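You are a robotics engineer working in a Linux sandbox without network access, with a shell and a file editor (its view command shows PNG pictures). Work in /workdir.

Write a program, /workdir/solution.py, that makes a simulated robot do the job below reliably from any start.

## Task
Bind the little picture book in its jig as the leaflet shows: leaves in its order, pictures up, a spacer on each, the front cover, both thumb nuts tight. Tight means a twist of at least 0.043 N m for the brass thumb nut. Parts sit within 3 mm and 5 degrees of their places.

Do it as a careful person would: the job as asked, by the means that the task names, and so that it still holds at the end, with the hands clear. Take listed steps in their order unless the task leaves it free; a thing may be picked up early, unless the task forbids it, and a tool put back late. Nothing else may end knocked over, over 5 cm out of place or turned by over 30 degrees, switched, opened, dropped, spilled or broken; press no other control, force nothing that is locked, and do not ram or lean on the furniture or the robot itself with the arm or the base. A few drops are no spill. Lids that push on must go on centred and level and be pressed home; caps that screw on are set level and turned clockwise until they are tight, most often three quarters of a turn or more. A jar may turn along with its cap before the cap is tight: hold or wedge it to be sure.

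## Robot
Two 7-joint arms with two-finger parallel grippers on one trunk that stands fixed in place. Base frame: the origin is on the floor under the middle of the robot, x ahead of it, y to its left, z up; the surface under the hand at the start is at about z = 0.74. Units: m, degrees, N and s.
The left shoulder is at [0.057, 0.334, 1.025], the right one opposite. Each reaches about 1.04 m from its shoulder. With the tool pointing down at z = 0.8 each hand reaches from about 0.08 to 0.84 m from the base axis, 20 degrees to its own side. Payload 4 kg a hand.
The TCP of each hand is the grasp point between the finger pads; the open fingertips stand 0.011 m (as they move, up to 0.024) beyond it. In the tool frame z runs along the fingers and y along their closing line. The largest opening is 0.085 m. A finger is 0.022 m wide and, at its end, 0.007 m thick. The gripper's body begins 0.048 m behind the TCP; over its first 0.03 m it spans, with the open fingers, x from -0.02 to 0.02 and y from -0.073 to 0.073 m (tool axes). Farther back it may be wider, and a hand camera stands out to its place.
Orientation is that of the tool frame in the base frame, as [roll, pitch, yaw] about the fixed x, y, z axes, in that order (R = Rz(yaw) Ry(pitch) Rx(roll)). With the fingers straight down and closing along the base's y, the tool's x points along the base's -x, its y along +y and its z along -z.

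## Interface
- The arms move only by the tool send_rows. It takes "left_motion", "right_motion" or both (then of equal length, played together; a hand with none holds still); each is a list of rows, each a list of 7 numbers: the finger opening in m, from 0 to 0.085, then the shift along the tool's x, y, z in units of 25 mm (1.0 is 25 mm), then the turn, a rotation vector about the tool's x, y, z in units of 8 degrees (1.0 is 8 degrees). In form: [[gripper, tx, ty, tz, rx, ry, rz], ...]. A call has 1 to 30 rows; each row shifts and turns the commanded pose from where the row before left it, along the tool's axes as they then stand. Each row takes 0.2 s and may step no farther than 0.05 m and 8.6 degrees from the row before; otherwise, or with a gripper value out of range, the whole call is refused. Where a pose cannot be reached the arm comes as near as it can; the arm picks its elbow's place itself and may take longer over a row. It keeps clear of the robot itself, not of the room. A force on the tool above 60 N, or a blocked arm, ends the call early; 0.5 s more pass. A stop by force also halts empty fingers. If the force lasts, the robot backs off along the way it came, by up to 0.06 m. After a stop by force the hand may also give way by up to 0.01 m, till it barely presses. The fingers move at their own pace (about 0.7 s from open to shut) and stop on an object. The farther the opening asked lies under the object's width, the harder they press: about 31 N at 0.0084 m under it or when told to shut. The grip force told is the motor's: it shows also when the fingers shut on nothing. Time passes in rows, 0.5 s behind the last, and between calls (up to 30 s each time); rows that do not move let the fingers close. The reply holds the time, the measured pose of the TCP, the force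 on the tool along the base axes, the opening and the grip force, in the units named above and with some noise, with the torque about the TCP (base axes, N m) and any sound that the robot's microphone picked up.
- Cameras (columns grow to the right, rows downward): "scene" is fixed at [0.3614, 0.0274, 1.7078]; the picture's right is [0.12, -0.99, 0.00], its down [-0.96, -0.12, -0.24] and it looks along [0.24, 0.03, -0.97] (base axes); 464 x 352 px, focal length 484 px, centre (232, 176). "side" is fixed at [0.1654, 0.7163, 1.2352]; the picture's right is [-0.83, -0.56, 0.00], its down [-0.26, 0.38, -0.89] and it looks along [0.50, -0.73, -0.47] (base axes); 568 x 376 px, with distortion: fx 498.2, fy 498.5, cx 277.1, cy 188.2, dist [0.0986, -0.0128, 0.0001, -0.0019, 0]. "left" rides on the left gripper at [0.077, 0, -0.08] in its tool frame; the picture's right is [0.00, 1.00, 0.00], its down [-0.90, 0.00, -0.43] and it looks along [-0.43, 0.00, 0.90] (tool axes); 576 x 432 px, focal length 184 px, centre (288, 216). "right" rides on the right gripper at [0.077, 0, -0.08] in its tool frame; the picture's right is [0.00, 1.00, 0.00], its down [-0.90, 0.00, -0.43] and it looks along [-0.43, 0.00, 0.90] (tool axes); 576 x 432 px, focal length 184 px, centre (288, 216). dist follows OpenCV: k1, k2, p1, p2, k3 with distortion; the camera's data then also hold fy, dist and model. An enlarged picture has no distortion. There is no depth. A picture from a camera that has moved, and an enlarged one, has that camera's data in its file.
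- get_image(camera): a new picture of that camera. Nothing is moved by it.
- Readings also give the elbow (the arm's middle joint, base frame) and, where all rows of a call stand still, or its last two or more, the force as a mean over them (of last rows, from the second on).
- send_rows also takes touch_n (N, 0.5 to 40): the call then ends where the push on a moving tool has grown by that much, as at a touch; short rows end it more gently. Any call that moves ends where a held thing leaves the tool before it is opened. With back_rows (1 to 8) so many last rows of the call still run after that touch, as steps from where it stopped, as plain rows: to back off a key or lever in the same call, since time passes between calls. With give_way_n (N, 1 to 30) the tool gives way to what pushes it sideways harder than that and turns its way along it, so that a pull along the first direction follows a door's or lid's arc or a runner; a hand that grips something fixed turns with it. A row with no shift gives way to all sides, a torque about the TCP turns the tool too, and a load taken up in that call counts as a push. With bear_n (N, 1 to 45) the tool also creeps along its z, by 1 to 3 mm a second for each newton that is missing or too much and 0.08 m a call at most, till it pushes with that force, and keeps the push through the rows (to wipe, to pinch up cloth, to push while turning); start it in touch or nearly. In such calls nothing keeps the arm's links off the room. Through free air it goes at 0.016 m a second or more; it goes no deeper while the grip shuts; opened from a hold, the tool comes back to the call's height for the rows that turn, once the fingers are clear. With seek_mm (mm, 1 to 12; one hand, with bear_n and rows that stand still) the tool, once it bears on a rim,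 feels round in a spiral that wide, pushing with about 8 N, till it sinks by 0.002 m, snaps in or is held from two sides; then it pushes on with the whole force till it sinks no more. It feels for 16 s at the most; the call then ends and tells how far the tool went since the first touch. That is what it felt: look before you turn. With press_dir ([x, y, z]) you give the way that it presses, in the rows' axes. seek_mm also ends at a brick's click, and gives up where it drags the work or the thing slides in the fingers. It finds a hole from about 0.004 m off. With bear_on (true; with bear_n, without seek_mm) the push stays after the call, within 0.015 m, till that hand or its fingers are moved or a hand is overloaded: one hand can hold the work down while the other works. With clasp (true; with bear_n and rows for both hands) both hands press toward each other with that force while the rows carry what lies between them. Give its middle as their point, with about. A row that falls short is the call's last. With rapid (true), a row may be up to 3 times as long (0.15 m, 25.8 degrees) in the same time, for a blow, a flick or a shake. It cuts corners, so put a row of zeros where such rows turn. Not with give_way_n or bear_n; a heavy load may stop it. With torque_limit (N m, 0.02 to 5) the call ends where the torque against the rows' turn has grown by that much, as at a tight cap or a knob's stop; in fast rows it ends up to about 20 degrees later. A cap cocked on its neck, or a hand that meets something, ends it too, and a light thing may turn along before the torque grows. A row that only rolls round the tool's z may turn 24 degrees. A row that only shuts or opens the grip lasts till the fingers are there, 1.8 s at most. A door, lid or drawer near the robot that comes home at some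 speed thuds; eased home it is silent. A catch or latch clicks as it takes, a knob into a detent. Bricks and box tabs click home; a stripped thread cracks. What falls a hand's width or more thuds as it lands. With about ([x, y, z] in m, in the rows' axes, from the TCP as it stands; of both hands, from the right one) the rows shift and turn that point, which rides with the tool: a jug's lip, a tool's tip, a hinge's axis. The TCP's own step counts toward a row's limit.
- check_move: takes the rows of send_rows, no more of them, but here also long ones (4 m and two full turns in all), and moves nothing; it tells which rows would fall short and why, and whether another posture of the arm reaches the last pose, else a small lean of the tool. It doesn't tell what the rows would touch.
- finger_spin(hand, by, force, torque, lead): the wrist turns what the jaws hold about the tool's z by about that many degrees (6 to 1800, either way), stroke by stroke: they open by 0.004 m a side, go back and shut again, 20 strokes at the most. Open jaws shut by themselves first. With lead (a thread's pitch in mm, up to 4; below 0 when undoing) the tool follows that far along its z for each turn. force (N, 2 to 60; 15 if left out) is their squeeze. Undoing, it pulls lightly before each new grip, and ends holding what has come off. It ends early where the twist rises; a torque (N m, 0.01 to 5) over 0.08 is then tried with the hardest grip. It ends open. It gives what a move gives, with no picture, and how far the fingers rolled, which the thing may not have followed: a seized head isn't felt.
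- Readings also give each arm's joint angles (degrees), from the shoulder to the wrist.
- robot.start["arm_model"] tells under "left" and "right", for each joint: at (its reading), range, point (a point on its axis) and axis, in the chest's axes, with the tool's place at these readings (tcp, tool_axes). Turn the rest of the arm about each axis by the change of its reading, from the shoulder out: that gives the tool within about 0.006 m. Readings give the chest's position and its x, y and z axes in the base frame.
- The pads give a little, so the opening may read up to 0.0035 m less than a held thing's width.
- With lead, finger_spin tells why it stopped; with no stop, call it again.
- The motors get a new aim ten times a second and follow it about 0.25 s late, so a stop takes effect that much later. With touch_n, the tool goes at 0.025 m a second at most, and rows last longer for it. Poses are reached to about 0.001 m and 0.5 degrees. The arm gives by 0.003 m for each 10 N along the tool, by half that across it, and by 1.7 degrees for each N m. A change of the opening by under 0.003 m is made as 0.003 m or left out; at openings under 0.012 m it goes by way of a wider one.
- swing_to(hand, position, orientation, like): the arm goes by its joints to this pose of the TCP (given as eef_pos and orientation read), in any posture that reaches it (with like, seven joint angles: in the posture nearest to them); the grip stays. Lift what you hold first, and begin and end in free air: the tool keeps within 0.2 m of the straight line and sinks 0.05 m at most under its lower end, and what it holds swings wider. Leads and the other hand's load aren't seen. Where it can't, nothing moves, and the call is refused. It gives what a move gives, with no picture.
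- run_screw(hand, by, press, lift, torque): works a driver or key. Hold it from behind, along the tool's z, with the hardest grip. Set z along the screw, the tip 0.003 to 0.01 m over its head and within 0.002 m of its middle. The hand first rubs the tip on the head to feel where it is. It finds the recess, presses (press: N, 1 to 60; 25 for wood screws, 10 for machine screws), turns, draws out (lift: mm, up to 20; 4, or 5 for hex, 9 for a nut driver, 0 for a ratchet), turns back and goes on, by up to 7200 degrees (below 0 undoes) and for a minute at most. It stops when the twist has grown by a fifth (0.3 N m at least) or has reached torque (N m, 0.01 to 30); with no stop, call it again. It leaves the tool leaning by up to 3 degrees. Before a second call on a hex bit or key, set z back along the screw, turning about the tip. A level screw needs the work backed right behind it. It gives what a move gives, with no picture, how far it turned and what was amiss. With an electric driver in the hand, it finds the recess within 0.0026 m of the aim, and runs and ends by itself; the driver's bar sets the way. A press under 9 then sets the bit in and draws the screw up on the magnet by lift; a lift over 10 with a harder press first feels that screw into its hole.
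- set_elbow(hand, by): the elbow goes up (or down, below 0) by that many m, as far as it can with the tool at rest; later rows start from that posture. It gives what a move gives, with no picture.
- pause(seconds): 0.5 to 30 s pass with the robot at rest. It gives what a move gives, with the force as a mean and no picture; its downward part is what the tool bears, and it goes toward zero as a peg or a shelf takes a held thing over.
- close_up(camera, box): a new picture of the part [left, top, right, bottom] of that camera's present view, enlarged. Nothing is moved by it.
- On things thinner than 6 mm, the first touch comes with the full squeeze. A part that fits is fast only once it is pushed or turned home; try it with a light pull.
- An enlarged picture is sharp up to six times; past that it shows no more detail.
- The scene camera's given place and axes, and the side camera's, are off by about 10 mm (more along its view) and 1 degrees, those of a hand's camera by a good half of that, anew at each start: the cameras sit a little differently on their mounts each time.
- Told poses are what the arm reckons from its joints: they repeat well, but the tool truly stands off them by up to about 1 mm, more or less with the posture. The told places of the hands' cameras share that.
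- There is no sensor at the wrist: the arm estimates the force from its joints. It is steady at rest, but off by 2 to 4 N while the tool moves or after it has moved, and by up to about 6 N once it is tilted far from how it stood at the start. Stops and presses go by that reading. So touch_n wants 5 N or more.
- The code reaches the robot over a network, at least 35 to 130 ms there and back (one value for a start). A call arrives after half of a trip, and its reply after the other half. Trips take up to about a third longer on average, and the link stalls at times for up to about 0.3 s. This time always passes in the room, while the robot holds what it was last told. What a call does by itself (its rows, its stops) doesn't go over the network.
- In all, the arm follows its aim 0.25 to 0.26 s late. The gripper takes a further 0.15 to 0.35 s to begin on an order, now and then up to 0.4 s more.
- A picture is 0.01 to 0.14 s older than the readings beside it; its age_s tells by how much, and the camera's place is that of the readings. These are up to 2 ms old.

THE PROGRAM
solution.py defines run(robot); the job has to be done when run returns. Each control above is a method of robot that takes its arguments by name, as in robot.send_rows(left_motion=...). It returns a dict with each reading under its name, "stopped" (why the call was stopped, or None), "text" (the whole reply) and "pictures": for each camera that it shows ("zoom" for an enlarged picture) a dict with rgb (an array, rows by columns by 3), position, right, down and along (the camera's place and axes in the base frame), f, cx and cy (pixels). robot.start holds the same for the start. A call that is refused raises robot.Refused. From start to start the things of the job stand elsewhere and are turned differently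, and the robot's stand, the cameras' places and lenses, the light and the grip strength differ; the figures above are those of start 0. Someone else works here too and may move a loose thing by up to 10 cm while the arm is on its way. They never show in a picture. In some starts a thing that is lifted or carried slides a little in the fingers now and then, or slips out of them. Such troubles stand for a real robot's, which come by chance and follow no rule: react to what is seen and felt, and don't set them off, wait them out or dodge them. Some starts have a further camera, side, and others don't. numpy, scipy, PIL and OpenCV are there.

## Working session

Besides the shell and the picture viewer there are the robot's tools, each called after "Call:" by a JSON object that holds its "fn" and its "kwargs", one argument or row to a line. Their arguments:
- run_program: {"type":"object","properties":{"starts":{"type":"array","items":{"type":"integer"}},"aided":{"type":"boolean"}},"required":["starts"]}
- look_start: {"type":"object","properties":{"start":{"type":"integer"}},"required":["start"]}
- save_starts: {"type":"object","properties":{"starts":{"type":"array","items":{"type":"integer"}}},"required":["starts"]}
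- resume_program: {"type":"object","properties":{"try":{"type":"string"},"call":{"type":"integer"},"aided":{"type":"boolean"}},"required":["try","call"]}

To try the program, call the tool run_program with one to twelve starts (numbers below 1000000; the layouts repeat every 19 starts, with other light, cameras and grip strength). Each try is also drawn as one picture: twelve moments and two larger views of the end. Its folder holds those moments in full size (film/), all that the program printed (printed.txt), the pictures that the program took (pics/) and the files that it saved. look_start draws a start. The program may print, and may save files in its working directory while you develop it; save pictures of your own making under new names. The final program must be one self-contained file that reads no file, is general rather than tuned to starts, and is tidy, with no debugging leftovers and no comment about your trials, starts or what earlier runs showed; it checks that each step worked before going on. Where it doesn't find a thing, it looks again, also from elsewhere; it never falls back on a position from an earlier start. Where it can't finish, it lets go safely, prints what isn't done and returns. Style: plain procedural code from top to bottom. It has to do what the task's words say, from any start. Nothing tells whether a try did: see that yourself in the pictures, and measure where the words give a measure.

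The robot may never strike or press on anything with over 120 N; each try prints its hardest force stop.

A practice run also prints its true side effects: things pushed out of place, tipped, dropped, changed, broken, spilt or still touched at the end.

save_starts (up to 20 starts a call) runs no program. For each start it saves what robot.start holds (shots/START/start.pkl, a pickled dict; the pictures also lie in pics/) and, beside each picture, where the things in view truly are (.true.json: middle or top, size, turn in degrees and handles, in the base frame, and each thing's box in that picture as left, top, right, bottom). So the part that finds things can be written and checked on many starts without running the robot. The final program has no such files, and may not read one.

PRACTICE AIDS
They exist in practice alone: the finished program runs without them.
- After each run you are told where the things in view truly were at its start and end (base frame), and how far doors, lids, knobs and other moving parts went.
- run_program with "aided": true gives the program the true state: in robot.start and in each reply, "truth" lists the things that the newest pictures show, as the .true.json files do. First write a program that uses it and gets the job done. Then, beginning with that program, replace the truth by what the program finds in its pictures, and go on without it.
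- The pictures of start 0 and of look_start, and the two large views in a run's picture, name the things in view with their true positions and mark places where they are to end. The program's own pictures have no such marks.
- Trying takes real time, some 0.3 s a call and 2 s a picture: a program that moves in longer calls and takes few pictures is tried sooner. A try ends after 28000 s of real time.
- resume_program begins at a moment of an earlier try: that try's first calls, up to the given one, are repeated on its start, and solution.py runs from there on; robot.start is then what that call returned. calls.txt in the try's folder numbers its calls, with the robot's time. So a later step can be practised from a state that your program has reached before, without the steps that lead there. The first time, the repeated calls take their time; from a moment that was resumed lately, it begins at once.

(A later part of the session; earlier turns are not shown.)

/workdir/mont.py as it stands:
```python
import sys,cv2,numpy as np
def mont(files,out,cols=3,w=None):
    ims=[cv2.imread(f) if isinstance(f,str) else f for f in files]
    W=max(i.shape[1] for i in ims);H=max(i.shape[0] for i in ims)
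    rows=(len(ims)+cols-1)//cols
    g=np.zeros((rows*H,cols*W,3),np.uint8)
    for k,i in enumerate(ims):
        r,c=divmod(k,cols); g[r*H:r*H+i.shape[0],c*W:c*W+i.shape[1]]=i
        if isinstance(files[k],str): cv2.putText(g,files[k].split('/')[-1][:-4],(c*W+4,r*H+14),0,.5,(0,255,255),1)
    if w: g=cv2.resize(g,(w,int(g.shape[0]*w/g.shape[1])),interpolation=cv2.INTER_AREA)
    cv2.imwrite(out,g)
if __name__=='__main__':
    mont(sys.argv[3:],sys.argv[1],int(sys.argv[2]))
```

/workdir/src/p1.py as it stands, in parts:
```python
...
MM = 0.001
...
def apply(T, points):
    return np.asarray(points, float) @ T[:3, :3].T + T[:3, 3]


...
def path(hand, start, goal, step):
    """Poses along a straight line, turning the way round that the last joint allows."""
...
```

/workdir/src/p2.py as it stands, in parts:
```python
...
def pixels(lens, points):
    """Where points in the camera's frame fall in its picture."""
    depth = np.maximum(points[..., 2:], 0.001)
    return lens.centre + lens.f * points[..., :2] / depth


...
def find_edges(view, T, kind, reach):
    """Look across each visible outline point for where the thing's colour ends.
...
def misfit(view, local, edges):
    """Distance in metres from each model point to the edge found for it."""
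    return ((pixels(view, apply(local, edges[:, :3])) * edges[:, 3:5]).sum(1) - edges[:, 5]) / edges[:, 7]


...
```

```bash
cd /workdir && cat src/dbg.py src/e3.py && cat runs/006_start13/printed.txt | head -150; ls runs/006_start13 runs/006_start13/fits
```

```text
# ======== debugging tail
import pickle, time, os
np.set_printoptions(precision=2,suppress=True,linewidth=200)
def _show(W): return '(%.1f %.1f %.1f|%.1f %.1f %.1f)'%(*(W[:3,3]*1e3),*Rotation.from_matrix(W[:3,:3]).as_euler('xyz',degrees=True))
def log(*a): print('%6.1f #%d'%(S.reading['time_s'],S.robot._n if isinstance(S.robot._n,int) else 0),*a)
_fit=fit; _cnt=[0]; SAVE=True
def _draw(view,kinds,r,txt):
    im=np.clip(view.image,0,255).astype(np.uint8)[:,:,::-1].copy()
    m=np.vstack([find_edges(view,r.pose,k,.6*MM) for k in kinds]); L=inv(view.camera)@r.pose
    if len(m):
        e=misfit(view,L,m); uv=pixels(view,apply(L,m[:,:3]))
        for (u,v),x,g,sc in zip(uv,e,m[:,6],m[:,7]): cv2.circle(im,(int(u*16),int(v*16)),14,(0,255,0) if g and abs(x)<max(.4*MM,1/sc) else (0,0,255),-1,cv2.LINE_AA,4)
    cv2.putText(im,txt,(4,425),0,.45,(0,255,255),1); return im
def fit(view,kinds,guess,slack,*a,**k):
    r=_fit(view,kinds,guess,slack,*a,**k); _cnt[0]+=1
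    log('fit%03d'%_cnt[0],kinds,'q %.2f n %d'%(r.quality,len(r.edges)),_show(r.pose),'d',_show(inv(guess)@r.pose))
    if SAVE:
        os.makedirs('fits',exist_ok=True); cv2.imwrite('fits/%03d.jpg'%_cnt[0],_draw(view,kinds,r,'%s %.2f'%(kinds,r.quality)))
        pickle.dump((getattr(view,'n',None),{k:v for k,v in vars(view).items() if k!='image'},kinds,guess,slack,a,r.pose,S.lens[view.hand].gain),open('fits/%03d.pkl'%_cnt[0],'wb'))
    return r
_look=look
def look(hand,*a,**k):
    v=_look(hand,*a,**k); v.hand=hand; v.n=S.robot._n; return v
_follow=follow; VERB=True
def follow(hand,poses,**o):
    s=_follow(hand,poses,**o); r=S.reading; d=inv(poses[-1])@tool(hand)
    if VERB: log('  mv',hand[0],len(poses),_show(tool(hand)),'err',(tool(hand)-poses[-1])[:3,3]*1e3,'F',r[hand+'_ft_force'],'Tz',r[hand+'_torque'][2],'w',r[hand+'_grip_width'],r[hand+'_gripper_force'],'q',np.round(r[hand+'_joint angles']).astype(int),o or '',(s or '')[:150])
    return s
def truth(name=''):
    t=S.robot.get_image(camera='scene').get('truth') or []
    return [(x['name'],x['centre'],x['yaw'],x['tilt']) for x in t if name in x['name']]
def run(robot):
    set_up(robot); print([S.lens[h].gain for h in HANDS],[_show(S.mount[h]) for h in HANDS],S.shoulder,S.hand_length)
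    for h in HANDS: unfold(h)
    t=time.time()
    jig=search('jig')[0]; S.leaflet=leaflet_behind(jig); print('RES jig',_show(jig),time.time()-t)
    K={}
    for kind,n in [(c,1) for c in LEAVES]+[('cover',1),('spacer',4),('nut',2)]:
        K[kind]=spot('right',kind,n); print('RES',kind,[(middle(kind,T)*1e3).round(0) for T in K[kind]],time.time()-t)
    for h,k in(('right','pink'),('left','blue')):
        if not K[k]: K[k]=search(k)
        T=calibrate(h,k,K[k][0]); print('RES cal',h,_show(S.correction[h]),_show(T),middle(k,T)*1e3)
        if h=='right' and K['cover']:
            for hd,ln,z in((180,0,.05),(90,0,.07),(20,0,.07),(-60,0,.07),(180,-15,.05)):
                travel(h,pose(downward(hd,ln),middle('cover',K['cover'][0])+(-.03,0,z))); fit(look(h,corners('cover',K['cover'][0],14)),['cover'],K['cover'][0],(15,15,10,2,2,5))
    print('RES order',read_leaflet())
[array([0.97, 1.  , 1.04], dtype=float32), array([0.97, 1.  , 1.04], dtype=float32)] ['(76.4 -0.1 -79.0|-25.5 0.0 89.9)', '(76.7 -1.3 -77.9|-25.5 0.0 90.0)'] {'left': array([0.06, 0.33, 1.02]), 'right': array([ 0.06, -0.34,  1.02])} 0.3095000646203487
  11.4 #3   mv r 1 (533.7 -103.1 1006.6|180.0 0.0 180.0) err [0.  0.  0.1] F [1.1, -0.4, 0.2] Tz 0.12 w 0.0852 0.1 q [  7  35 -34  70  19  80 140]  
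  15.4 #4   mv r 17 (359.3 -399.8 1009.8|179.8 -0.4 50.0) err [-0.7  0.2 -0.2] F [-0.8, 0.2, 0.4] Tz 0.19 w 0.0852 0.0 q [-19   3  -5 111   0  66  63]  
  19.6 #5   mv r 17 (580.1 -49.4 978.8|-179.9 -0.3 179.9) err [ 0.1  0.6 -1.2] F [-0.8, -1.3, 2.5] Tz 0.11 w 0.0852 0.0 q [ 14  46 -34  56  24  84 138]  
  19.6 #7 fit001 ['jig'] q 0.97 n 231 (609.3 83.4 761.1|0.7 -1.0 90.4) d (0.4 -1.8 -0.9|0.7 -1.0 0.4)
  19.6 #7 fit002 ['posts'] q 0.99 n 83 (608.8 83.9 761.2|0.7 -1.0 90.4) d (0.4 0.4 0.1|-0.0 0.0 0.0)
  19.6 #8 fit003 ['jig'] q 0.99 n 235 (609.9 -10.6 759.6|-0.8 0.8 -89.7) d (-0.4 2.4 -2.4|-0.8 0.8 0.3)
  19.6 #8 fit004 ['posts'] q 0.00 n 0 (609.9 -10.6 759.6|-0.8 0.8 -89.7) d (0.0 0.0 -0.0|-0.0 0.0 -0.0)
RES jig (609.3 83.4 761.1|0.7 -1.0 90.4) 5.1692214012146
  19.6 #10 fit005 ['blue'] q 0.96 n 324 (496.0 182.3 754.4|-0.4 0.0 178.3) d (0.0 -0.8 2.9|-0.4 0.0 -1.7)
  19.6 #11 fit006 ['blue'] q 0.45 n 149 (590.2 178.1 756.1|-0.1 0.0 -1.7) d (0.2 -3.4 4.6|-0.1 0.0 -1.7)
RES blue [array([543., 181., 757.])] 7.818012475967407
  19.6 #13 fit007 ['pink'] q 0.96 n 326 (545.3 -179.4 749.1|-0.5 0.2 177.9) d (-1.3 -0.6 -2.4|-0.5 0.2 -2.1)
  19.6 #14 fit008 ['pink'] q 0.00 n 0 (638.0 -180.0 751.5|0.0 0.0 -0.0) d (0.0 0.0 0.0|0.0 0.0 0.0)
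RES pink [array([ 592., -181.,  752.])] 10.679808139801025
  19.6 #16 fit009 ['green'] q 0.95 n 298 (500.7 342.5 756.3|-0.5 -0.1 178.3) d (1.3 2.5 4.8|-0.5 -0.1 -1.7)
  19.6 #17 fit010 ['green'] q 0.60 n 185 (594.9 337.7 757.6|0.2 0.0 -1.8) d (-1.1 -7.3 6.1|0.2 0.0 -1.8)
  19.6 #18 fit011 ['green'] q 0.08 n 26 (500.5 336.9 751.2|-0.0 -0.0 164.3) d (-1.6 2.8 -0.3|-0.0 -0.0 2.3)
  19.6 #19 fit012 ['green'] q 0.00 n 0 (589.2 311.0 751.5|0.0 0.0 -18.0) d (0.0 0.0 0.0|0.0 0.0 -0.0)
RES green [array([548., 341., 758.])] 14.48310899734497
  19.6 #21 fit013 ['yellow'] q 0.97 n 323 (498.3 262.5 755.2|-0.3 0.0 178.3) d (0.7 -0.0 3.7|-0.3 0.0 -1.7)
  19.6 #22 fit014 ['yellow'] q 0.00 n 0 (593.0 262.5 751.5|0.0 0.0 -0.0) d (0.0 0.0 0.0|0.0 0.0 0.0)
RES yellow [array([545., 261., 757.])] 17.28964400291443
  19.6 #24 fit015 ['cover'] q 0.65 n 205 (548.3 -99.0 750.4|-0.3 0.0 177.8) d (1.7 -1.5 -1.6|-0.3 0.0 -2.2)
  19.6 #25 fit016 ['cover'] q 0.00 n 0 (644.0 -100.5 752.0|0.0 0.0 -0.0) d (0.0 0.0 0.0|0.0 0.0 0.0)
  19.6 #26 fit017 ['cover'] q 0.00 n 0 (666.5 -102.0 752.0|0.0 0.0 0.0) d (0.0 0.0 0.0|0.0 0.0 0.0)
  19.6 #27 fit018 ['cover'] q 0.27 n 85 (572.7 -100.0 749.9|-0.0 0.0 177.9) d (-0.2 -2.0 -2.1|-0.0 0.0 -2.1)
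  19.6 #28 fit019 ['cover'] q 0.19 n 59 (610.1 18.2 754.3|0.0 0.0 90.8) d (1.5 -0.2 2.3|0.0 0.0 -5.2)
  19.6 #29 fit020 ['cover'] q 0.11 n 36 (611.9 -77.3 751.6|0.0 -0.0 -90.0) d (-0.3 -8.0 -0.4|0.0 -0.0 -6.0)
  19.6 #30 fit021 ['cover'] q 0.30 n 94 (609.5 83.7 756.9|0.0 -0.1 90.1) d (-0.8 1.0 4.9|0.0 -0.1 0.1)
  19.6 #31 fit022 ['cover'] q 0.39 n 121 (610.0 -10.1 755.0|-0.7 0.6 -89.8) d (0.6 -0.5 3.0|-0.7 0.6 0.2)
RES cover [] 23.401493549346924
  19.6 #33 fit023 ['spacer'] q 0.84 n 104 (476.8 113.0 753.7|0.0 0.2 90.9) d (0.5 0.2 -0.1|0.0 0.2 0.9)
  19.6 #34 fit024 ['spacer'] q 0.76 n 96 (477.5 68.8 753.3|0.0 0.1 90.9) d (1.3 -0.5 -0.5|0.0 0.1 0.9)
  19.6 #35 fit025 ['spacer'] q 0.95 n 122 (478.2 24.8 752.7|0.0 0.1 90.9) d (0.8 0.3 -1.1|0.0 0.1 0.9)
  19.6 #36 fit026 ['spacer'] q 0.95 n 125 (479.0 -19.3 752.8|-0.0 0.1 90.9) d (0.2 1.0 -1.0|-0.0 0.1 0.9)
  19.6 #37 fit027 ['spacer'] q 0.23 n 26 (621.4 -475.0 755.5|-0.0 0.0 14.1) d (-2.7 -0.5 1.7|-0.0 0.0 2.1)
  19.6 #38 fit028 ['spacer'] q 0.18 n 21 (705.4 -387.8 754.7|-0.0 0.0 50.3) d (0.8 0.1 0.9|-0.0 0.0 -3.7)
  19.6 #39 fit029 ['spacer'] q 0.28 n 32 (617.5 -459.4 754.2|0.1 0.0 14.1) d (-1.5 -3.1 0.4|0.1 0.0 -3.9)
RES spacer [array([479., -19., 754.]), array([478.,  25., 754.]), array([477., 113., 755.]), array([478.,  69., 754.])] 28.654831647872925
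  19.6 #41 fit030 ['nut'] q 0.52 n 32 (709.0 -27.6 737.0|-0.0 0.0 -0.0) d (4.0 0.9 0.0|-0.0 0.0 -0.0)
  19.6 #42 fit031 ['nut'] q 0.00 n 0 (907.5 37.5 737.0|0.0 0.0 0.0) d (0.0 0.0 0.0|0.0 0.0 0.0)
  19.6 #43 fit032 ['nut'] q 0.00 n 0 (885.0 54.0 737.0|0.0 0.0 0.0) d (0.0 0.0 0.0|0.0 0.0 0.0)
  19.6 #44 fit033 ['nut'] q 0.00 n 14 (600.0 243.0 737.0|0.0 0.0 0.0) d (0.0 0.0 0.0|0.0 0.0 0.0)
  19.6 #45 fit034 ['nut'] q 0.00 n 0 (906.0 100.5 737.0|0.0 0.0 0.0) d (0.0 0.0 0.0|0.0 0.0 0.0)
RES nut [] 31.921998500823975
  35.4 #46   mv r 17 (562.6 -189.6 921.9|180.0 0.1 49.7) err [-0.87 -0.05  0.39] F [-0.3, 0.6, 1.0] Tz 0.0 w 0.0852 0.0 q [13 35 -5 81  3 64 32]  
  36.3 #47   mv r 1 (563.2 -189.4 921.4|180.0 0.2 49.9) err [-0.19  0.16 -0.15] F [-0.3, 1.0, 1.7] Tz 0.04 w 0.0852 0.0 q [13 35 -5 81  3 64 32]  
  36.3 #48 fit035 ['pink'] q 0.98 n 332 (541.8 -172.5 751.2|0.1 0.7 177.8) d (3.8 -6.9 2.1|0.6 0.5 -0.0)
  40.1 #49   mv r 15 (563.3 -189.5 861.3|-179.8 0.1 -64.9) err [-0.17  0.05 -0.21] F [-0.1, 0.2, 2.5] Tz 0.2 w 0.0852 0.0 q [ 30  40  25  87 -19  57 -65]  
  41.0 #50   mv r 1 (563.4 -189.7 861.4|-179.8 0.1 -64.9) err [-0.06 -0.15 -0.09] F [0.1, 0.1, 2.8] Tz 0.2 w 0.0852 0.1 q [ 30  40  25  87 -19  57 -65]  
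  41.0 #51 fit036 ['pink'] q 0.97 n 329 (549.0 -173.1 751.4|0.5 -0.2 177.7) d (-7.2 0.4 0.1|0.5 -0.9 -0.1)
  43.8 #52   mv r 10 (563.5 -190.4 871.7|180.0 18.1 -4.8) err [ 0.03 -0.85  0.19] F [0.2, -0.9, -0.4] Tz 0.03 w 0.0852 0.1 q [ 15  51   7  63 -10  84 -12]  
  44.7 #53   mv r 1 (563.4 -190.1 871.9|180.0 18.1 -4.9) err [-0.08 -0.46  0.37] F [0.2, -0.9, -0.3] Tz 0.04 w 0.0852 0.0 q [ 15  51   7  63 -10  84 -13]  
  44.7 #54 fit037 ['pink'] q 0.96 n 322 (544.6 -170.3 751.5|0.6 0.3 178.0) d (-2.7 -2.2 0.2|0.6 -0.4 0.1)
  47.5 #55   mv r 10 (563.4 -190.1 842.4|179.9 0.1 50.0) err [-0.07 -0.55  0.89] F [1.3, -1.0, 2.2] Tz 0.07 w 0.0852 0.0 q [12 41 -6 87  5 52 31]  
  48.4 #56   mv r 1 (563.8 -189.2 841.3|179.9 0.1 49.8) err [ 0.33  0.41 -0.3 ] F [0.7, -0.9, 1.9] Tz 0.15 w 0.0852 0.0 q [12 41 -6 87  5 52 30]  
  48.4 #57 fit038 ['pink'] q 0.97 n 328 (541.2 -172.0 751.3|0.0 0.9 177.9) d (0.6 -0.4 0.2|-0.0 0.1 0.0)
  50.0 #58   mv r 3 (563.3 -189.3 861.5|-179.9 -22.0 50.0) err [-0.17  0.25 -0.01] F [0.3, -1.7, 0.5] Tz 0.13 w 0.0852 0.1 q [ -8  34 -21 106  -7  26  48]  
  50.8 #59   mv r 1 (563.3 -189.3 861.3|-179.9 -22.0 50.0) err [-0.16  0.23 -0.21] F [0.4, -1.3, 0.4] Tz 0.12 w 0.0852 0.1 q [ -8  34 -21 106  -7  26  48]  
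  50.8 #60 fit039 ['pink'] q 0.99 n 340 (541.6 -171.4 751.7|0.1 0.9 177.6) d (0.2 -1.0 0.5|0.1 0.2 -0.3)
  54.1 #61   mv r 12 (563.3 -189.7 871.6|-179.7 18.0 105.1) err [-0.17 -0.15  0.09] F [-0.9, 0.1, 0.1] Tz 0.12 w 0.0852 0.0 q [ 18  42 -13  83  29  64  62]  
  55.0 #62   mv r 1 (563.2 -189.4 871.3|-179.7 18.0 105.0) err [-0.26  0.17 -0.22] F [-1.1, -0.2, 0.2] Tz 0.14 w 0.0852 0.0 q [ 18  42 -13  83  29  64  62]  
  55.0 #63 fit040 ['pink'] q 0.98 n 332 (540.1 -176.8 751.5|-0.4 0.6 178.0) d (1.5 4.4 0.3|-0.5 -0.2 0.2)
  57.9 #64   mv r 10 (563.1 -189.4 860.7|180.0 0.1 165.2) err [-0.37  0.15 -0.81] F [-0.3, -1.0, 0.6] Tz 0.01 w 0.0852 0.0 q [ -5  45 -37  85  30  60 127]  
  58.7 #65   mv r 1 (563.6 -189.6 860.7|180.0 0.0 165.0) err [ 0.16 -0.06 -0.73] F [-0.1, -1.3, 0.1] Tz 0.03 w 0.0852 0.1 q [ -5  45 -37  85  29  60 126]  
  58.7 #66 fit041 ['pink'] q 1.00 n 339 (543.3 -179.8 751.7|-0.5 0.1 177.8) d (-1.8 7.3 0.5|-0.6 -0.6 -0.0)
RES cal right (7.1 0.3 -1.4|-0.2 -0.7 -0.1) (544.7 -175.1 753.3|0.0 0.1 177.6) [ 591.7  -177.11  755.64]
  60.3 #67   mv r 3 (563.5 -189.8 933.9|180.0 0.1 164.9) err [ 0.05 -0.26  0.26] F [0.3, -0.5, 1.8] Tz 0.05 w 0.0852 0.2 q [ -6  40 -40  79  26  70 130]  
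  64.0 #68   mv r 15 (359.5 -400.3 1009.7|-179.9 -0.2 49.8) err [-0.5 -0.3 -0.3] F [2.0, -0.1, 0.3] Tz 0.1 w 0.0852 0.1 q [-29   3 -16 110   1  66  62]  
  66.6 #69   mv l 10 (514.2 189.4 926.7|180.0 0.2 -50.0) err [-0.02 -0.19  0.06] F [-1.5, 1.8, 0.8] Tz -0.1 w 0.0852 0.0 q [-16  42 -58  90  37  70   1]  
  67.5 #70   mv l 1 (514.5 190.5 926.6|-179.9 -0.1 -49.9) err [ 0.28  0.93 -0.05] F [-1.8, 1.5, 0.9] Tz -0.11 w 0.0852 0.1 q [-16  42 -58  90  37  69   1]  
  67.5 #71 fit042 ['blue'] q 0.98 n 334 (500.4 189.1 757.8|-0.0 -0.0 178.2) d (-4.3 -6.9 3.4|0.4 -0.1 -0.1)
  71.3 #72   mv l 15 (514.7 190.3 866.6|-179.8 0.1 -165.1) err [ 0.48  0.71 -0.04] F [-2.4, 1.2, 1.4] Tz -0.02 w 0.0852 0.0 q [-22  60 -78  94  60  77  99]  
  72.2 #73   mv l 1 (514.7 190.3 866.7|-179.9 0.1 -164.9) err [0.43 0.64 0.06] F [-2.5, 1.4, 1.3] Tz -0.02 w 0.0852 0.0 q [-22  60 -78  94  60  77  99]  
  72.2 #74 fit043 ['blue'] q 1.00 n 341 (499.6 180.3 758.0|-0.3 -0.0 178.3) d (0.6 8.8 0.2|-0.3 0.0 0.1)
  75.0 #75   mv l 10 (514.8 189.8 877.3|-179.7 18.1 -104.8) err [0.58 0.21 0.66] F [-1.9, 1.0, -0.5] Tz -0.1 w 0.0852 0.1 q [ -4  50 -59  92  58  80  35]  
  75.8 #76   mv l 1 (514.7 189.8 877.2|-179.7 18.0 -104.9) err [0.42 0.19 0.49] F [-2.1, 1.2, -0.5] Tz -0.1 w 0.0852 0.1 q [ -4  50 -59  92  58  80  35]  
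  75.8 #77 fit044 ['blue'] q 0.99 n 337 (502.2 183.8 757.6|-0.1 -0.2 178.3) d (-2.0 5.3 -0.2|-0.1 -0.1 0.1)
  78.7 #78   mv l 10 (514.6 190.3 846.8|-179.8 0.1 -49.9) err [0.38 0.71 0.16] F [-1.1, 1.4, -1.6] Tz 0.04 w 0.0852 0.1 q [-15  49 -55  96  45  61  -5]  
  79.6 #79   mv l 1 (514.8 190.3 847.1|-179.8 0.1 -50.0) err [0.54 0.64 0.44] F [-0.9, 1.7, -0.7] Tz 0.02 w 0.0852 0.0 q [-15  49 -55  96  45  61  -5]  
  79.6 #80 fit045 ['blue'] q 0.98 n 330 (501.1 189.2 757.7|0.1 -0.1 178.2) d (-0.7 -0.1 -0.1|0.2 -0.1 0.0)
  81.0 #81   mv l 3 (514.7 190.3 866.8|-179.6 -22.1 -49.9) err [0.48 0.71 0.16] F [-2.4, 0.1, 2.2] Tz -0.14 w 0.0852 0.0 q [-32  42 -61 114  51  31  -7]  
  82.0 #82   mv l 1 (514.8 190.3 866.7|-179.8 -22.0 -49.8) err [0.53 0.64 0.04] F [-2.2, 0.3, 1.4] Tz -0.18 w 0.0852 0.1 q [-32  43 -61 114  51  31  -7]  
  82.0 #83 fit046 ['blue'] q 1.00 n 340 (500.3 190.6 757.6|0.0 -0.3 178.2) d (0.2 -1.5 -0.2|0.0 -0.2 -0.0)
  85.4 #84   mv l 12 (515.0 189.9 876.6|-180.0 17.9 4.9) err [ 0.78  0.31 -0.04] F [-1.4, 1.2, 0.2] Tz 0.16 w 0.0852 0.1 q [ -8  52 -44  75  24  81 -40]  
  86.2 #85   mv l 1 (514.9 189.9 876.3|180.0 17.9 4.8) err [ 0.6   0.28 -0.34] F [-1.4, 1.1, 0.3] Tz 0.14 w 0.0852 0.1 q [ -8  52 -44  75  24  81 -40]  
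  86.2 #86 fit047 ['blue'] q 0.98 n 330 (497.4 190.0 757.9|-0.2 0.0 178.4) d (3.0 -0.9 0.1|-0.2 0.1 0.2)
  89.1 #87   mv l 10 (513.7 190.3 866.2|-179.8 -0.2 65.0) err [-0.52  0.71 -0.44] F [-0.8, 1.0, -0.1] Tz 0.11 w 0.0852 0.1 q [  1  36 -25  95  19  53 -98]  
  89.9 #88   mv l 1 (514.0 189.8 866.6|-179.8 -0.3 64.9) err [-0.17  0.14  0.  ] F [-1.0, 0.8, -0.2] Tz 0.11 w 0.0852 0.0 q [  1  36 -25  95  19  53 -98]  
  89.9 #89 fit048 ['blue'] q 0.93 n 316 (492.8 185.8 757.6|0.4 0.6 178.4) d (7.5 3.5 -0.2|0.4 0.6 0.2)
RES cal left (6.2 -2.2 3.3|0.2 -0.3 -0.6) (497.7 184.9 753.7|0.0 0.1 178.7) [544.67 183.85 756.07]
  91.4 #90   mv l 3 (514.0 189.8 934.0|-179.9 -0.3 64.9) err [-0.15  0.13  0.34] F [-2.3, 1.2, 0.3] Tz -0.08 w 0.0852 0.1 q [ -1  32 -28  90  16  63 -96]  
  94.7 #91   mv l 13 (548.8 65.9 1069.4|-179.7 -38.0 -0.4) err [-0.86 -0.44 -0.6 ] F [-0.3, 1.4, 2.5] Tz -0.26 w 0.0852 0.1 q [ 15  18 -35  96  50  51 -73]  
RES order ['blue', 'pink', 'green', 'yellow']
runs/006_start13:
calls.txt
film
film.png
fits
pics
printed.txt
solution.py

runs/006_start13/fits:
001.jpg
001.pkl
002.jpg
002.pkl
003.jpg
003.pkl
004.jpg
004.pkl
005.jpg
005.pkl
006.jpg
006.pkl
007.jpg
007.pkl
008.jpg
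008.pkl
009.jpg
009.pkl
010.jpg
010.pkl
011.jpg
011.pkl
012.jpg
012.pkl
013.jpg
013.pkl
014.jpg
014.pkl
015.jpg
015.pkl
016.jpg
016.pkl
017.jpg
017.pkl
018.jpg
018.pkl
019.jpg
019.pkl
020.jpg
020.pkl
021.jpg
021.pkl
022.jpg
022.pkl
023.jpg
023.pkl
024.jpg
024.pkl
025.jpg
025.pkl
026.jpg
026.pkl
027.jpg
027.pkl
028.jpg
028.pkl
029.jpg
029.pkl
030.jpg
030.pkl
031.jpg
031.pkl
032.jpg
032.pkl
033.jpg
033.pkl
034.jpg
034.pkl
035.jpg
035.pkl
036.jpg
036.pkl
037.jpg
037.pkl
038.jpg
038.pkl
039.jpg
039.pkl
040.jpg
040.pkl
041.jpg
041.pkl
042.jpg
042.pkl
043.jpg
043.pkl
044.jpg
044.pkl
045.jpg
045.pkl
046.jpg
046.pkl
047.jpg
047.pkl
048.jpg
048.pkl
```

```bash
cd /workdir && python3 mont.py v/a.png 3 runs/006_start13/fits/{015,023,024,030,033,005}.jpg && cat shots/13/*scene*.true.json 2>/dev/null | head -50; ls shots/13 shots/13/pics
```

```text
shots/13:
pics
start.pkl

shots/13/pics:
000_left.json
000_left.png
000_left.true.json
000_right.json
000_right.png
000_right.true.json
000_scene.json
000_scene.png
000_scene.true.json
000_side.json
000_side.png
000_side.true.json
```

View /workdir/v/a.png

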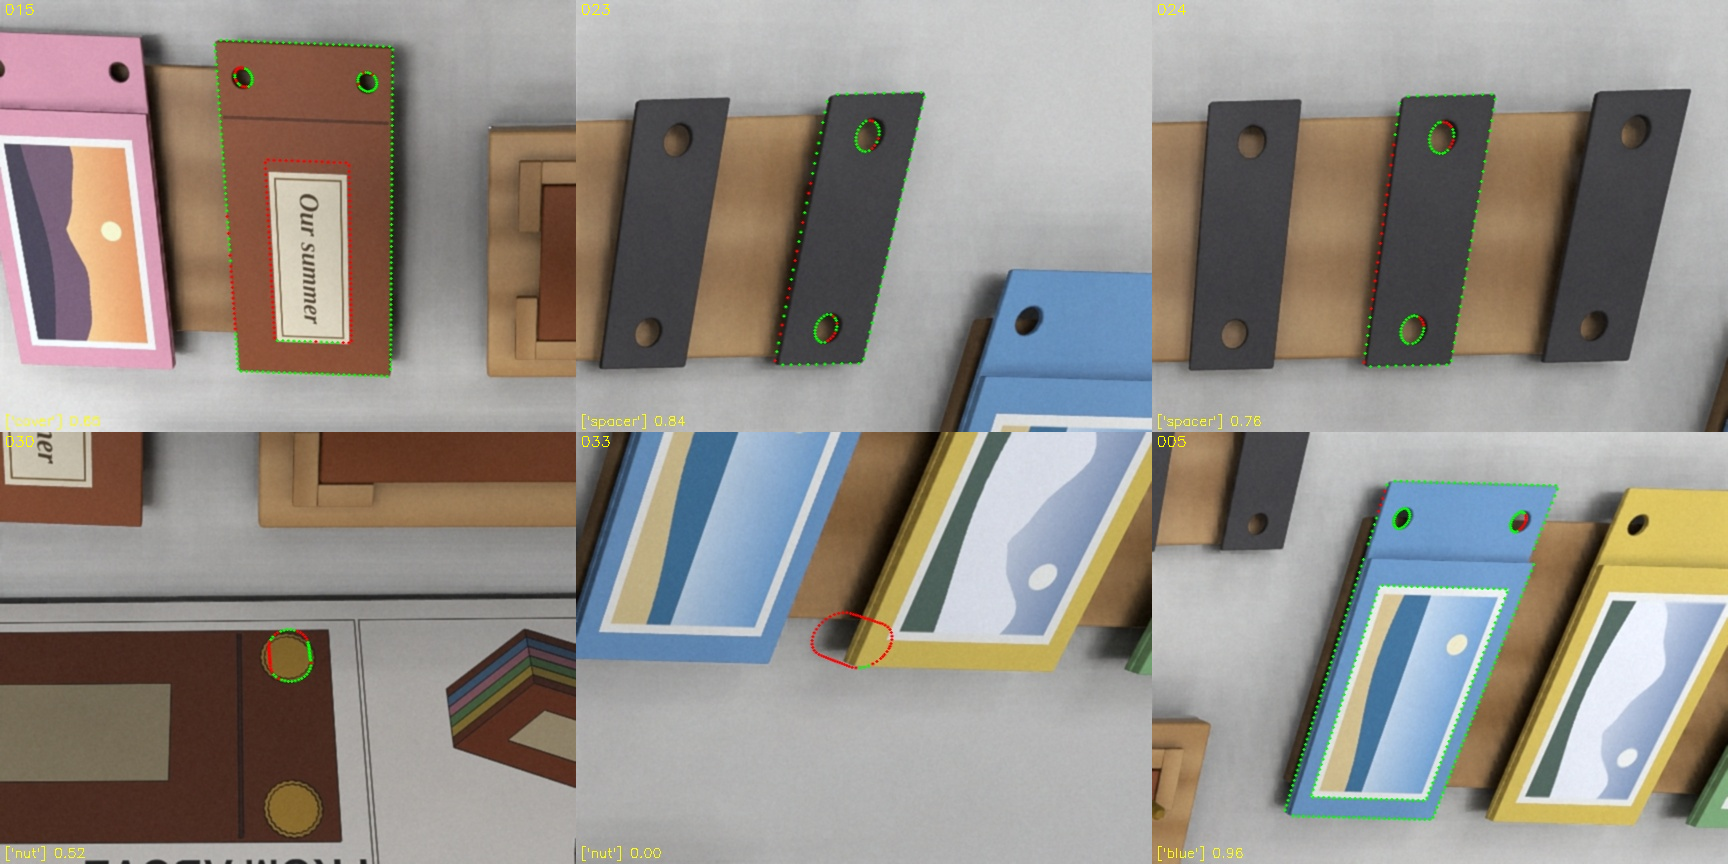

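View /workdir/runs/006_start13/film.png

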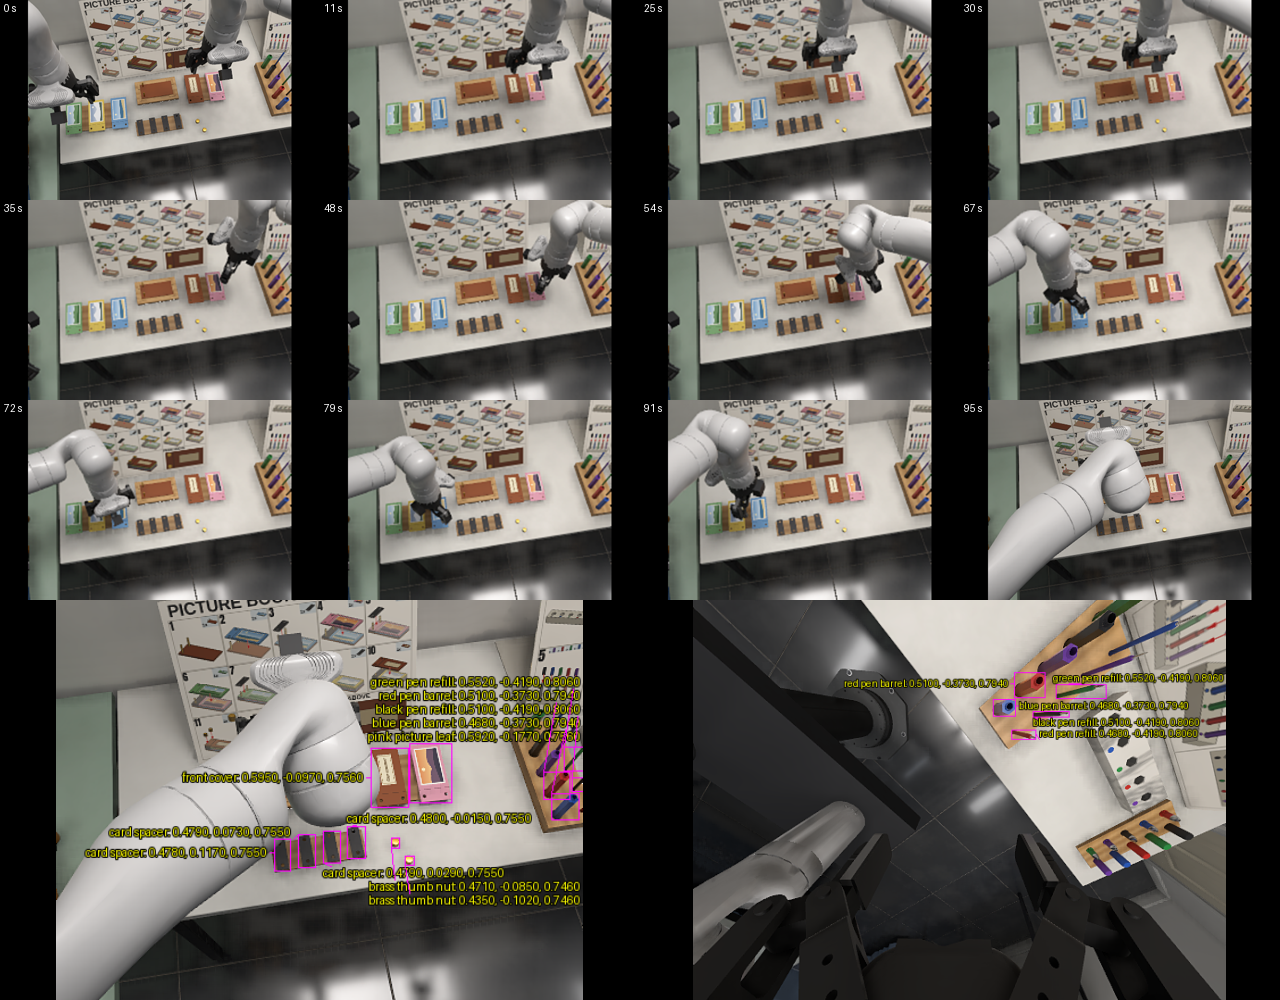

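```bash
cd /workdir && ls runs/006_start13/pics | head -100 | tr '\n' ' '; cat > off.py <<'EOF'
# offline helpers: load the program's sources and replay saved views
import pickle, json, glob, sys
import numpy as np, cv2
from types import SimpleNamespace
from PIL import Image
import os
src=''.join(open('/workdir/src/%s.py'%n).read() for n in ('p1','p2','p3') if os.path.exists('/workdir/src/%s.py'%n))
exec(src)
np.set_printoptions(precision=2,suppress=True,linewidth=200)
def show(W): return '(%.1f %.1f %.1f|%.1f %.1f %.1f)'%(*(W[:3,3]*1e3),*Rotation.from_matrix(W[:3,:3]).as_euler('xyz',degrees=True))
def pic(run,n):
    f=glob.glob('/workdir/runs/%s/pics/%03d_*.png'%(run,n))[0]
    return np.array(Image.open(f).convert('RGB')), json.load(open(f[:-4]+'.json'))
def loadfit(run,k):
    n,v,kinds,guess,slack,a,res,gain=pickle.load(open('/workdir/runs/%s/fits/%03d.pkl'%(run,k),'rb'))
    rgb,_=pic(run,n)
    view=SimpleNamespace(**v); view.image=cv2.GaussianBlur((rgb*gain).astype(np.float32),(0,0),0.7)
    return view,kinds,guess,slack,a,res
def draw(view,kinds,r,txt=''):
    im=np.clip(view.image,0,255).astype(np.uint8)[:,:,::-1].copy()
    m=np.vstack([find_edges(view,r.pose,k,.6*MM) for k in kinds]); L=inv(view.camera)@r.pose
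    if len(m):
        e=misfit(view,L,m); uv=pixels(view,apply(L,m[:,:3]))
        for (u,v),x,g,sc in zip(uv,e,m[:,6],m[:,7]): cv2.circle(im,(int(u*16),int(v*16)),14,(0,255,0) if g and abs(x)<max(.4*MM,1/sc) else (0,0,255),-1,cv2.LINE_AA,4)
    cv2.putText(im,txt,(4,425),0,.45,(0,255,255),1); return im
EOF
cat runs/006_start13/calls.txt | sed -n 1,12p | cut -c1-200
```

```text
000_left.json 000_left.png 000_right.json 000_right.png 000_scene.json 000_scene.png 000_side.json 000_side.png 007_zoom.json 007_zoom.png 008_zoom.json 008_zoom.png 009_zoom.json 009_zoom.png 010_zoom.json 010_zoom.png 011_zoom.json 011_zoom.png 012_zoom.json 012_zoom.png 013_zoom.json 013_zoom.png 014_zoom.json 014_zoom.png 015_zoom.json 015_zoom.png 016_zoom.json 016_zoom.png 017_zoom.json 017_zoom.png 018_zoom.json 018_zoom.png 019_zoom.json 019_zoom.png 020_zoom.json 020_zoom.png 022_zoom.json 022_zoom.png 023_zoom.json 023_zoom.png 024_zoom.json 024_zoom.png 025_zoom.json 025_zoom.png 026_zoom.json 026_zoom.png 027_zoom.json 027_zoom.png 028_zoom.json 028_zoom.png 029_zoom.json 029_zoom.png 030_zoom.json 030_zoom.png 031_zoom.json 031_zoom.png 032_zoom.json 032_zoom.png 033_zoom.json 033_zoom.png 034_zoom.json 034_zoom.png 035_zoom.json 035_zoom.png 036_zoom.json 036_zoom.png 037_zoom.json 037_zoom.png 038_zoom.json 038_zoom.png 039_zoom.json 039_zoom.png 041_zoom.json 041_zoom.png 042_zoom.json 042_zoom.png 043_zoom.json 043_zoom.png 044_zoom.json 044_zoom.png 045_zoom.json 045_zoom.png 046_zoom.json 046_zoom.png 047_zoom.json 047_zoom.png 048_zoom.json 048_zoom.png 052_zoom.json 052_zoom.png 056_zoom.json 056_zoom.png 059_zoom.json 059_zoom.png 063_zoom.json 063_zoom.png 066_zoom.json 066_zoom.png 070_zoom.json 070_zoom.png 1 10.5 s swing_to
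2 11.4 s send_rows
3 15.4 s send_rows
4 19.6 s send_rows
5 19.7 s close_up
6 20.4 s close_up
7 20.6 s close_up
8 20.8 s close_up
9 21.6 s close_up
10 21.8 s close_up
11 22.0 s close_up
12 22.9 s close_up
```

```bash
cd /workdir && cat runs/006_start13/calls.txt | sed -n 12,60p | cut -c1-100 | tr '\n' ';'; python3 mont.py v/a.png 3 runs/006_start13/pics/{007,008,024,025,039,041}_zoom.png; cat runs/006_start13/pics/041_zoom.json
```

```text
12 22.9 s close_up;13 23.1 s close_up;14 23.2 s close_up;15 24.1 s close_up;16 24.2 s close_up;17 24.5 s close_up;18 24.6 s close_up;19 24.8 s close_up;20 25.7 s close_up;21 25.9 s close_up;22 26.1 s close_up;23 27.0 s close_up;24 27.2 s close_up;25 27.4 s close_up;26 27.6 s close_up;27 27.7 s close_up;28 27.9 s close_up;29 28.1 s close_up;30 28.3 s close_up;31 28.5 s close_up;32 29.1 s close_up;33 29.3 s close_up;34 29.5 s close_up;35 29.6 s close_up;36 29.8 s close_up;37 30.1 s close_up;38 30.2 s close_up;39 30.4 s close_up;40 30.7 s close_up;41 30.9 s close_up;42 31.0 s close_up;43 31.2 s close_up;44 31.4 s close_up;45 35.4 s send_rows;46 36.3 s send_rows;47 36.4 s close_up;48 40.1 s send_rows;49 41.0 s send_rows;50 41.1 s close_up;51 43.8 s send_rows;52 44.7 s send_rows;53 44.8 s close_up;54 47.5 s send_rows;55 48.4 s send_rows;56 48.5 s close_up;57 50.0 s send_rows;58 50.8 s send_rows;59 51.0 s close_up;60 54.1 s send_rows;{"position": [0.5037, -0.0511, 1.0571], "right": [0.0042, 1.0, -0.0017], "down": [0.9041, -0.0031, 0.4273], "along": [0.4273, -0.0033, -0.9041], "f": 1101.7, "cx": 1320.0, "cy": 54.0, "age_s": 0.047}
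```

View /workdir/v/a.png

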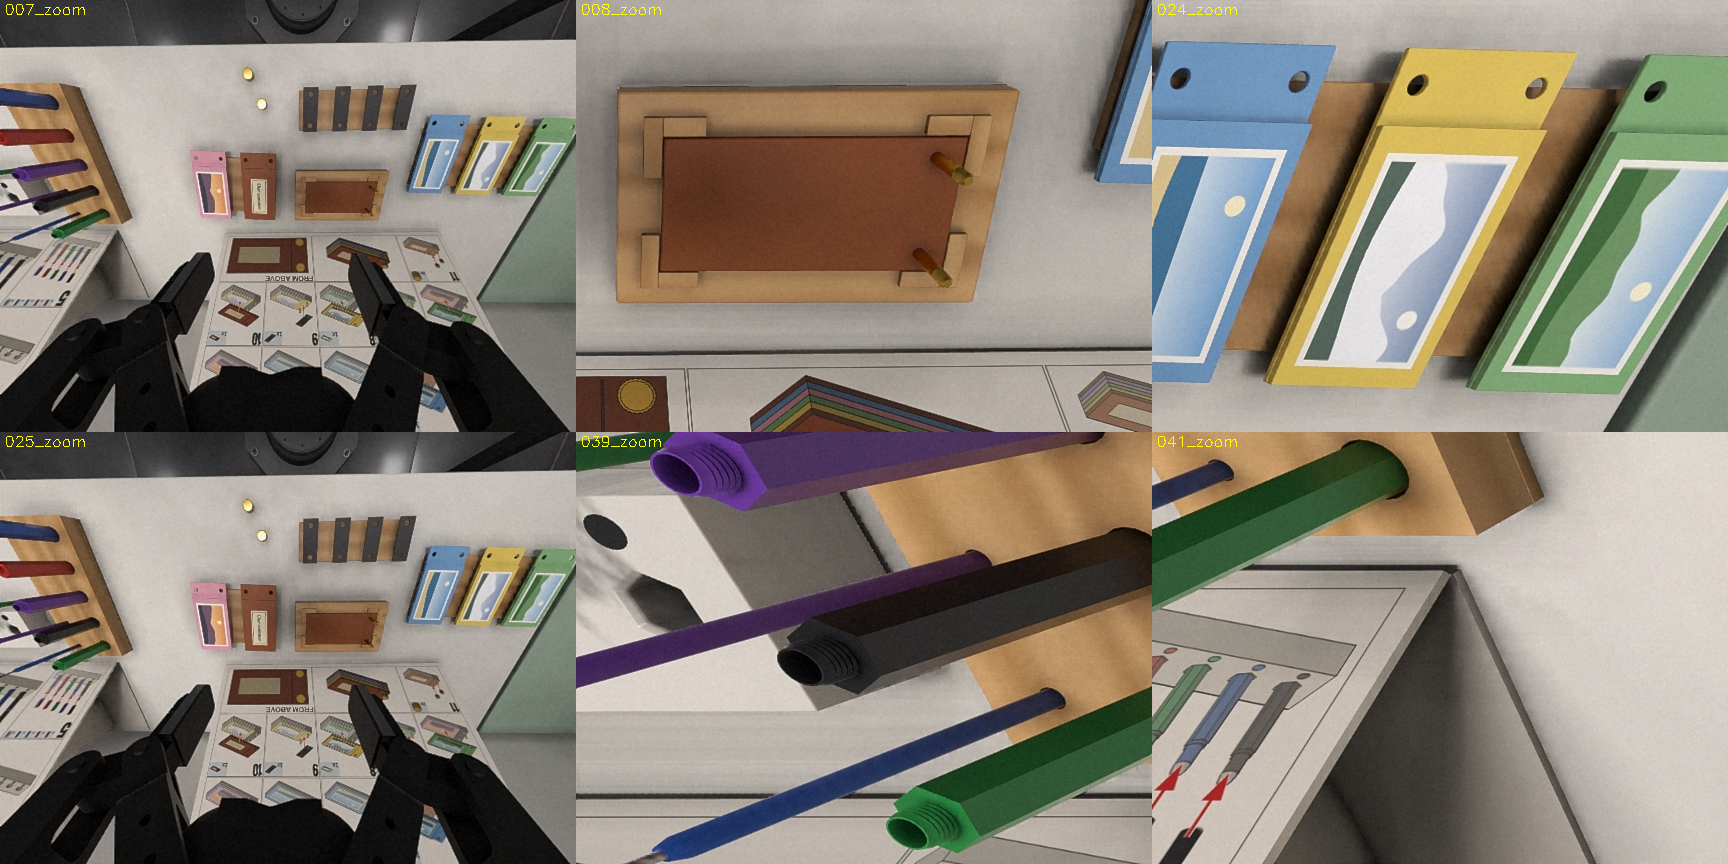

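```bash
cd /workdir && python3 - <<'EOF'
import json,numpy as np,cv2
print(json.load(open('shots/13/pics/000_right.true.json')).__class__)
t=json.load(open('shots/13/pics/000_right.true.json'))
print(t if isinstance(t,dict) else t[:3])
tiles=[]
for s in range(19):
    for cam in('right','left','scene'):
        t=json.load(open(f'shots/{s}/pics/000_{cam}.true.json'))
        t=t if isinstance(t,list) else t.get('things',t)
        im=cv2.imread(f'shots/{s}/pics/000_{cam}.png')
        for x in t:
            if 'nut' in x['name'] and cam!='scene':
                l,tp,r,b=x['box']; cx,cy=(l+r)//2,(tp+b)//2
                c=cv2.getRectSubPix(im,(24,24),(cx,cy)); c=cv2.resize(c,(144,144),interpolation=cv2.INTER_CUBIC)
                cv2.putText(c,f'{s}{cam[0]}',(2,12),0,.4,(0,0,255),1); tiles.append(c)
while len(tiles)%12: tiles.append(0*tiles[0])
cv2.imwrite('v/a.png',np.vstack([np.hstack(tiles[i:i+12]) for i in range(0,len(tiles),12)]))
EOF
```

```text
<class 'dict'>
{'time_s': 0.0, 'things': [{'name': 'blue picture leaf', 'centre': [0.544, 0.184, 0.756], 'size': [0.116, 0.056, 0.005], 'yaw': -2.0, 'tilt': 0, 'foot_top_z': [0.754, 0.758], 'box': [419, 146, 476, 211]}, {'name': 'card spacer', 'centre': [0.478, 0.117, 0.755], 'size': [0.021, 0.056, 0.002], 'yaw': -89.0, 'tilt': 0, 'foot_top_z': [0.754, 0.756], 'box': [408, 122, 431, 159]}, {'name': 'pink picture leaf', 'centre': [0.592, -0.177, 0.756], 'size': [0.116, 0.056, 0.005], 'yaw': -2.0, 'tilt': 0, 'foot_top_z': [0.754, 0.758], 'box': [232, 175, 264, 232]}, {'name': 'card spacer', 'centre': [0.479, 0.073, 0.755], 'size': [0.021, 0.056, 0.002], 'yaw': -89.0, 'tilt': 0, 'foot_top_z': [0.754, 0.756], 'box': [382, 123, 403, 159]}, {'name': 'green picture leaf', 'centre': [0.55, 0.344, 0.756], 'size': [0.116, 0.056,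 0.005], 'yaw': -2.0, 'tilt': 0, 'foot_top_z': [0.754, 0.758], 'box': [501, 149, 571, 214]}, {'name': 'card spacer', 'centre': [0.479, 0.029, 0.755], 'size': [0.021, 0.056, 0.002], 'yaw': -89.0, 'tilt': 0, 'foot_top_z': [0.754, 0.756], 'box': [357, 123, 375, 160]}, {'name': 'yellow picture leaf', 'centre': [0.547, 0.264, 0.756], 'size': [0.116, 0.056, 0.005], 'yaw': -2.0, 'tilt': 0, 'foot_top_z': [0.754, 0.758], 'box': [460, 148, 523, 212]}, {'name': 'card spacer', 'centre': [0.48, -0.015, 0.755], 'size': [0.021, 0.056, 0.002], 'yaw': -89.0, 'tilt': 0, 'foot_top_z': [0.754, 0.756], 'box': [331, 124, 348, 160]}, {'name': 'front cover', 'centre': [0.595, -0.097, 0.756], 'size': [0.116, 0.056, 0.004], 'yaw': -2.0, 'tilt': 0, 'foot_top_z': [0.754, 0.758], 'box': [276, 176, 307, 233]}, {'name': 'brass thumb nut', 'centre': [0.471, -0.085, 0.746], 'size': [0.014, 0.013, 0.012], 'yaw': 101.0, 'tilt': 0, 'foot_top_z': [0.74, 0.752], 'box': [293, 132, 302, 141]}, {'name': 'brass thumb nut', 'centre': [0.435, -0.102, 0.746], 'size': [0.014, 0.013, 0.012], 'yaw': -16.0, 'tilt': 0, 'foot_top_z': [0.74, 0.752], 'box': [283, 108, 292, 118]}, {'name': 'short leaf rest', 'centre': [0.593, -0.137, 0.747], 'size': [0.128, 0.096, 0.014], 'yaw': -92.0, 'tilt': 0, 'foot_top_z': [0.74, 0.754], 'box': [236, 179, 304, 225]}, {'name': 'back cover', 'centre': [0.61, 0.04, 0.775], 'size': [0.116, 0.056, 0.033], 'yaw': -90.0, 'tilt': 0, 'foot_top_z': [0.758, 0.791], 'box': [329, 201, 397, 232]}, {'name': 'binding jig', 'centre': [0.61, 0.04, 0.751], 'size': [0.152, 0.09, 0.021], 'yaw': -90.0, 'tilt': 0, 'foot_top_z': [0.74, 0.761], 'box': [319, 190, 405, 234]}, {'name': 'long leaf rest', 'centre': [0.547, 0.264, 0.747], 'size': [0.208, 0.096, 0.014], 'yaw': -92.0, 'tilt': 0, 'foot_top_z': [0.74, 0.754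], 'box': [419, 151, 540, 206]}, {'name': 'spacer rest', 'centre': [0.479, 0.051, 0.747], 'size': [0.164, 0.052, 0.014], 'yaw': -89.0, 'tilt': 0, 'foot_top_z': [0.74, 0.754], 'box': [327, 124, 424, 158]}]}
```

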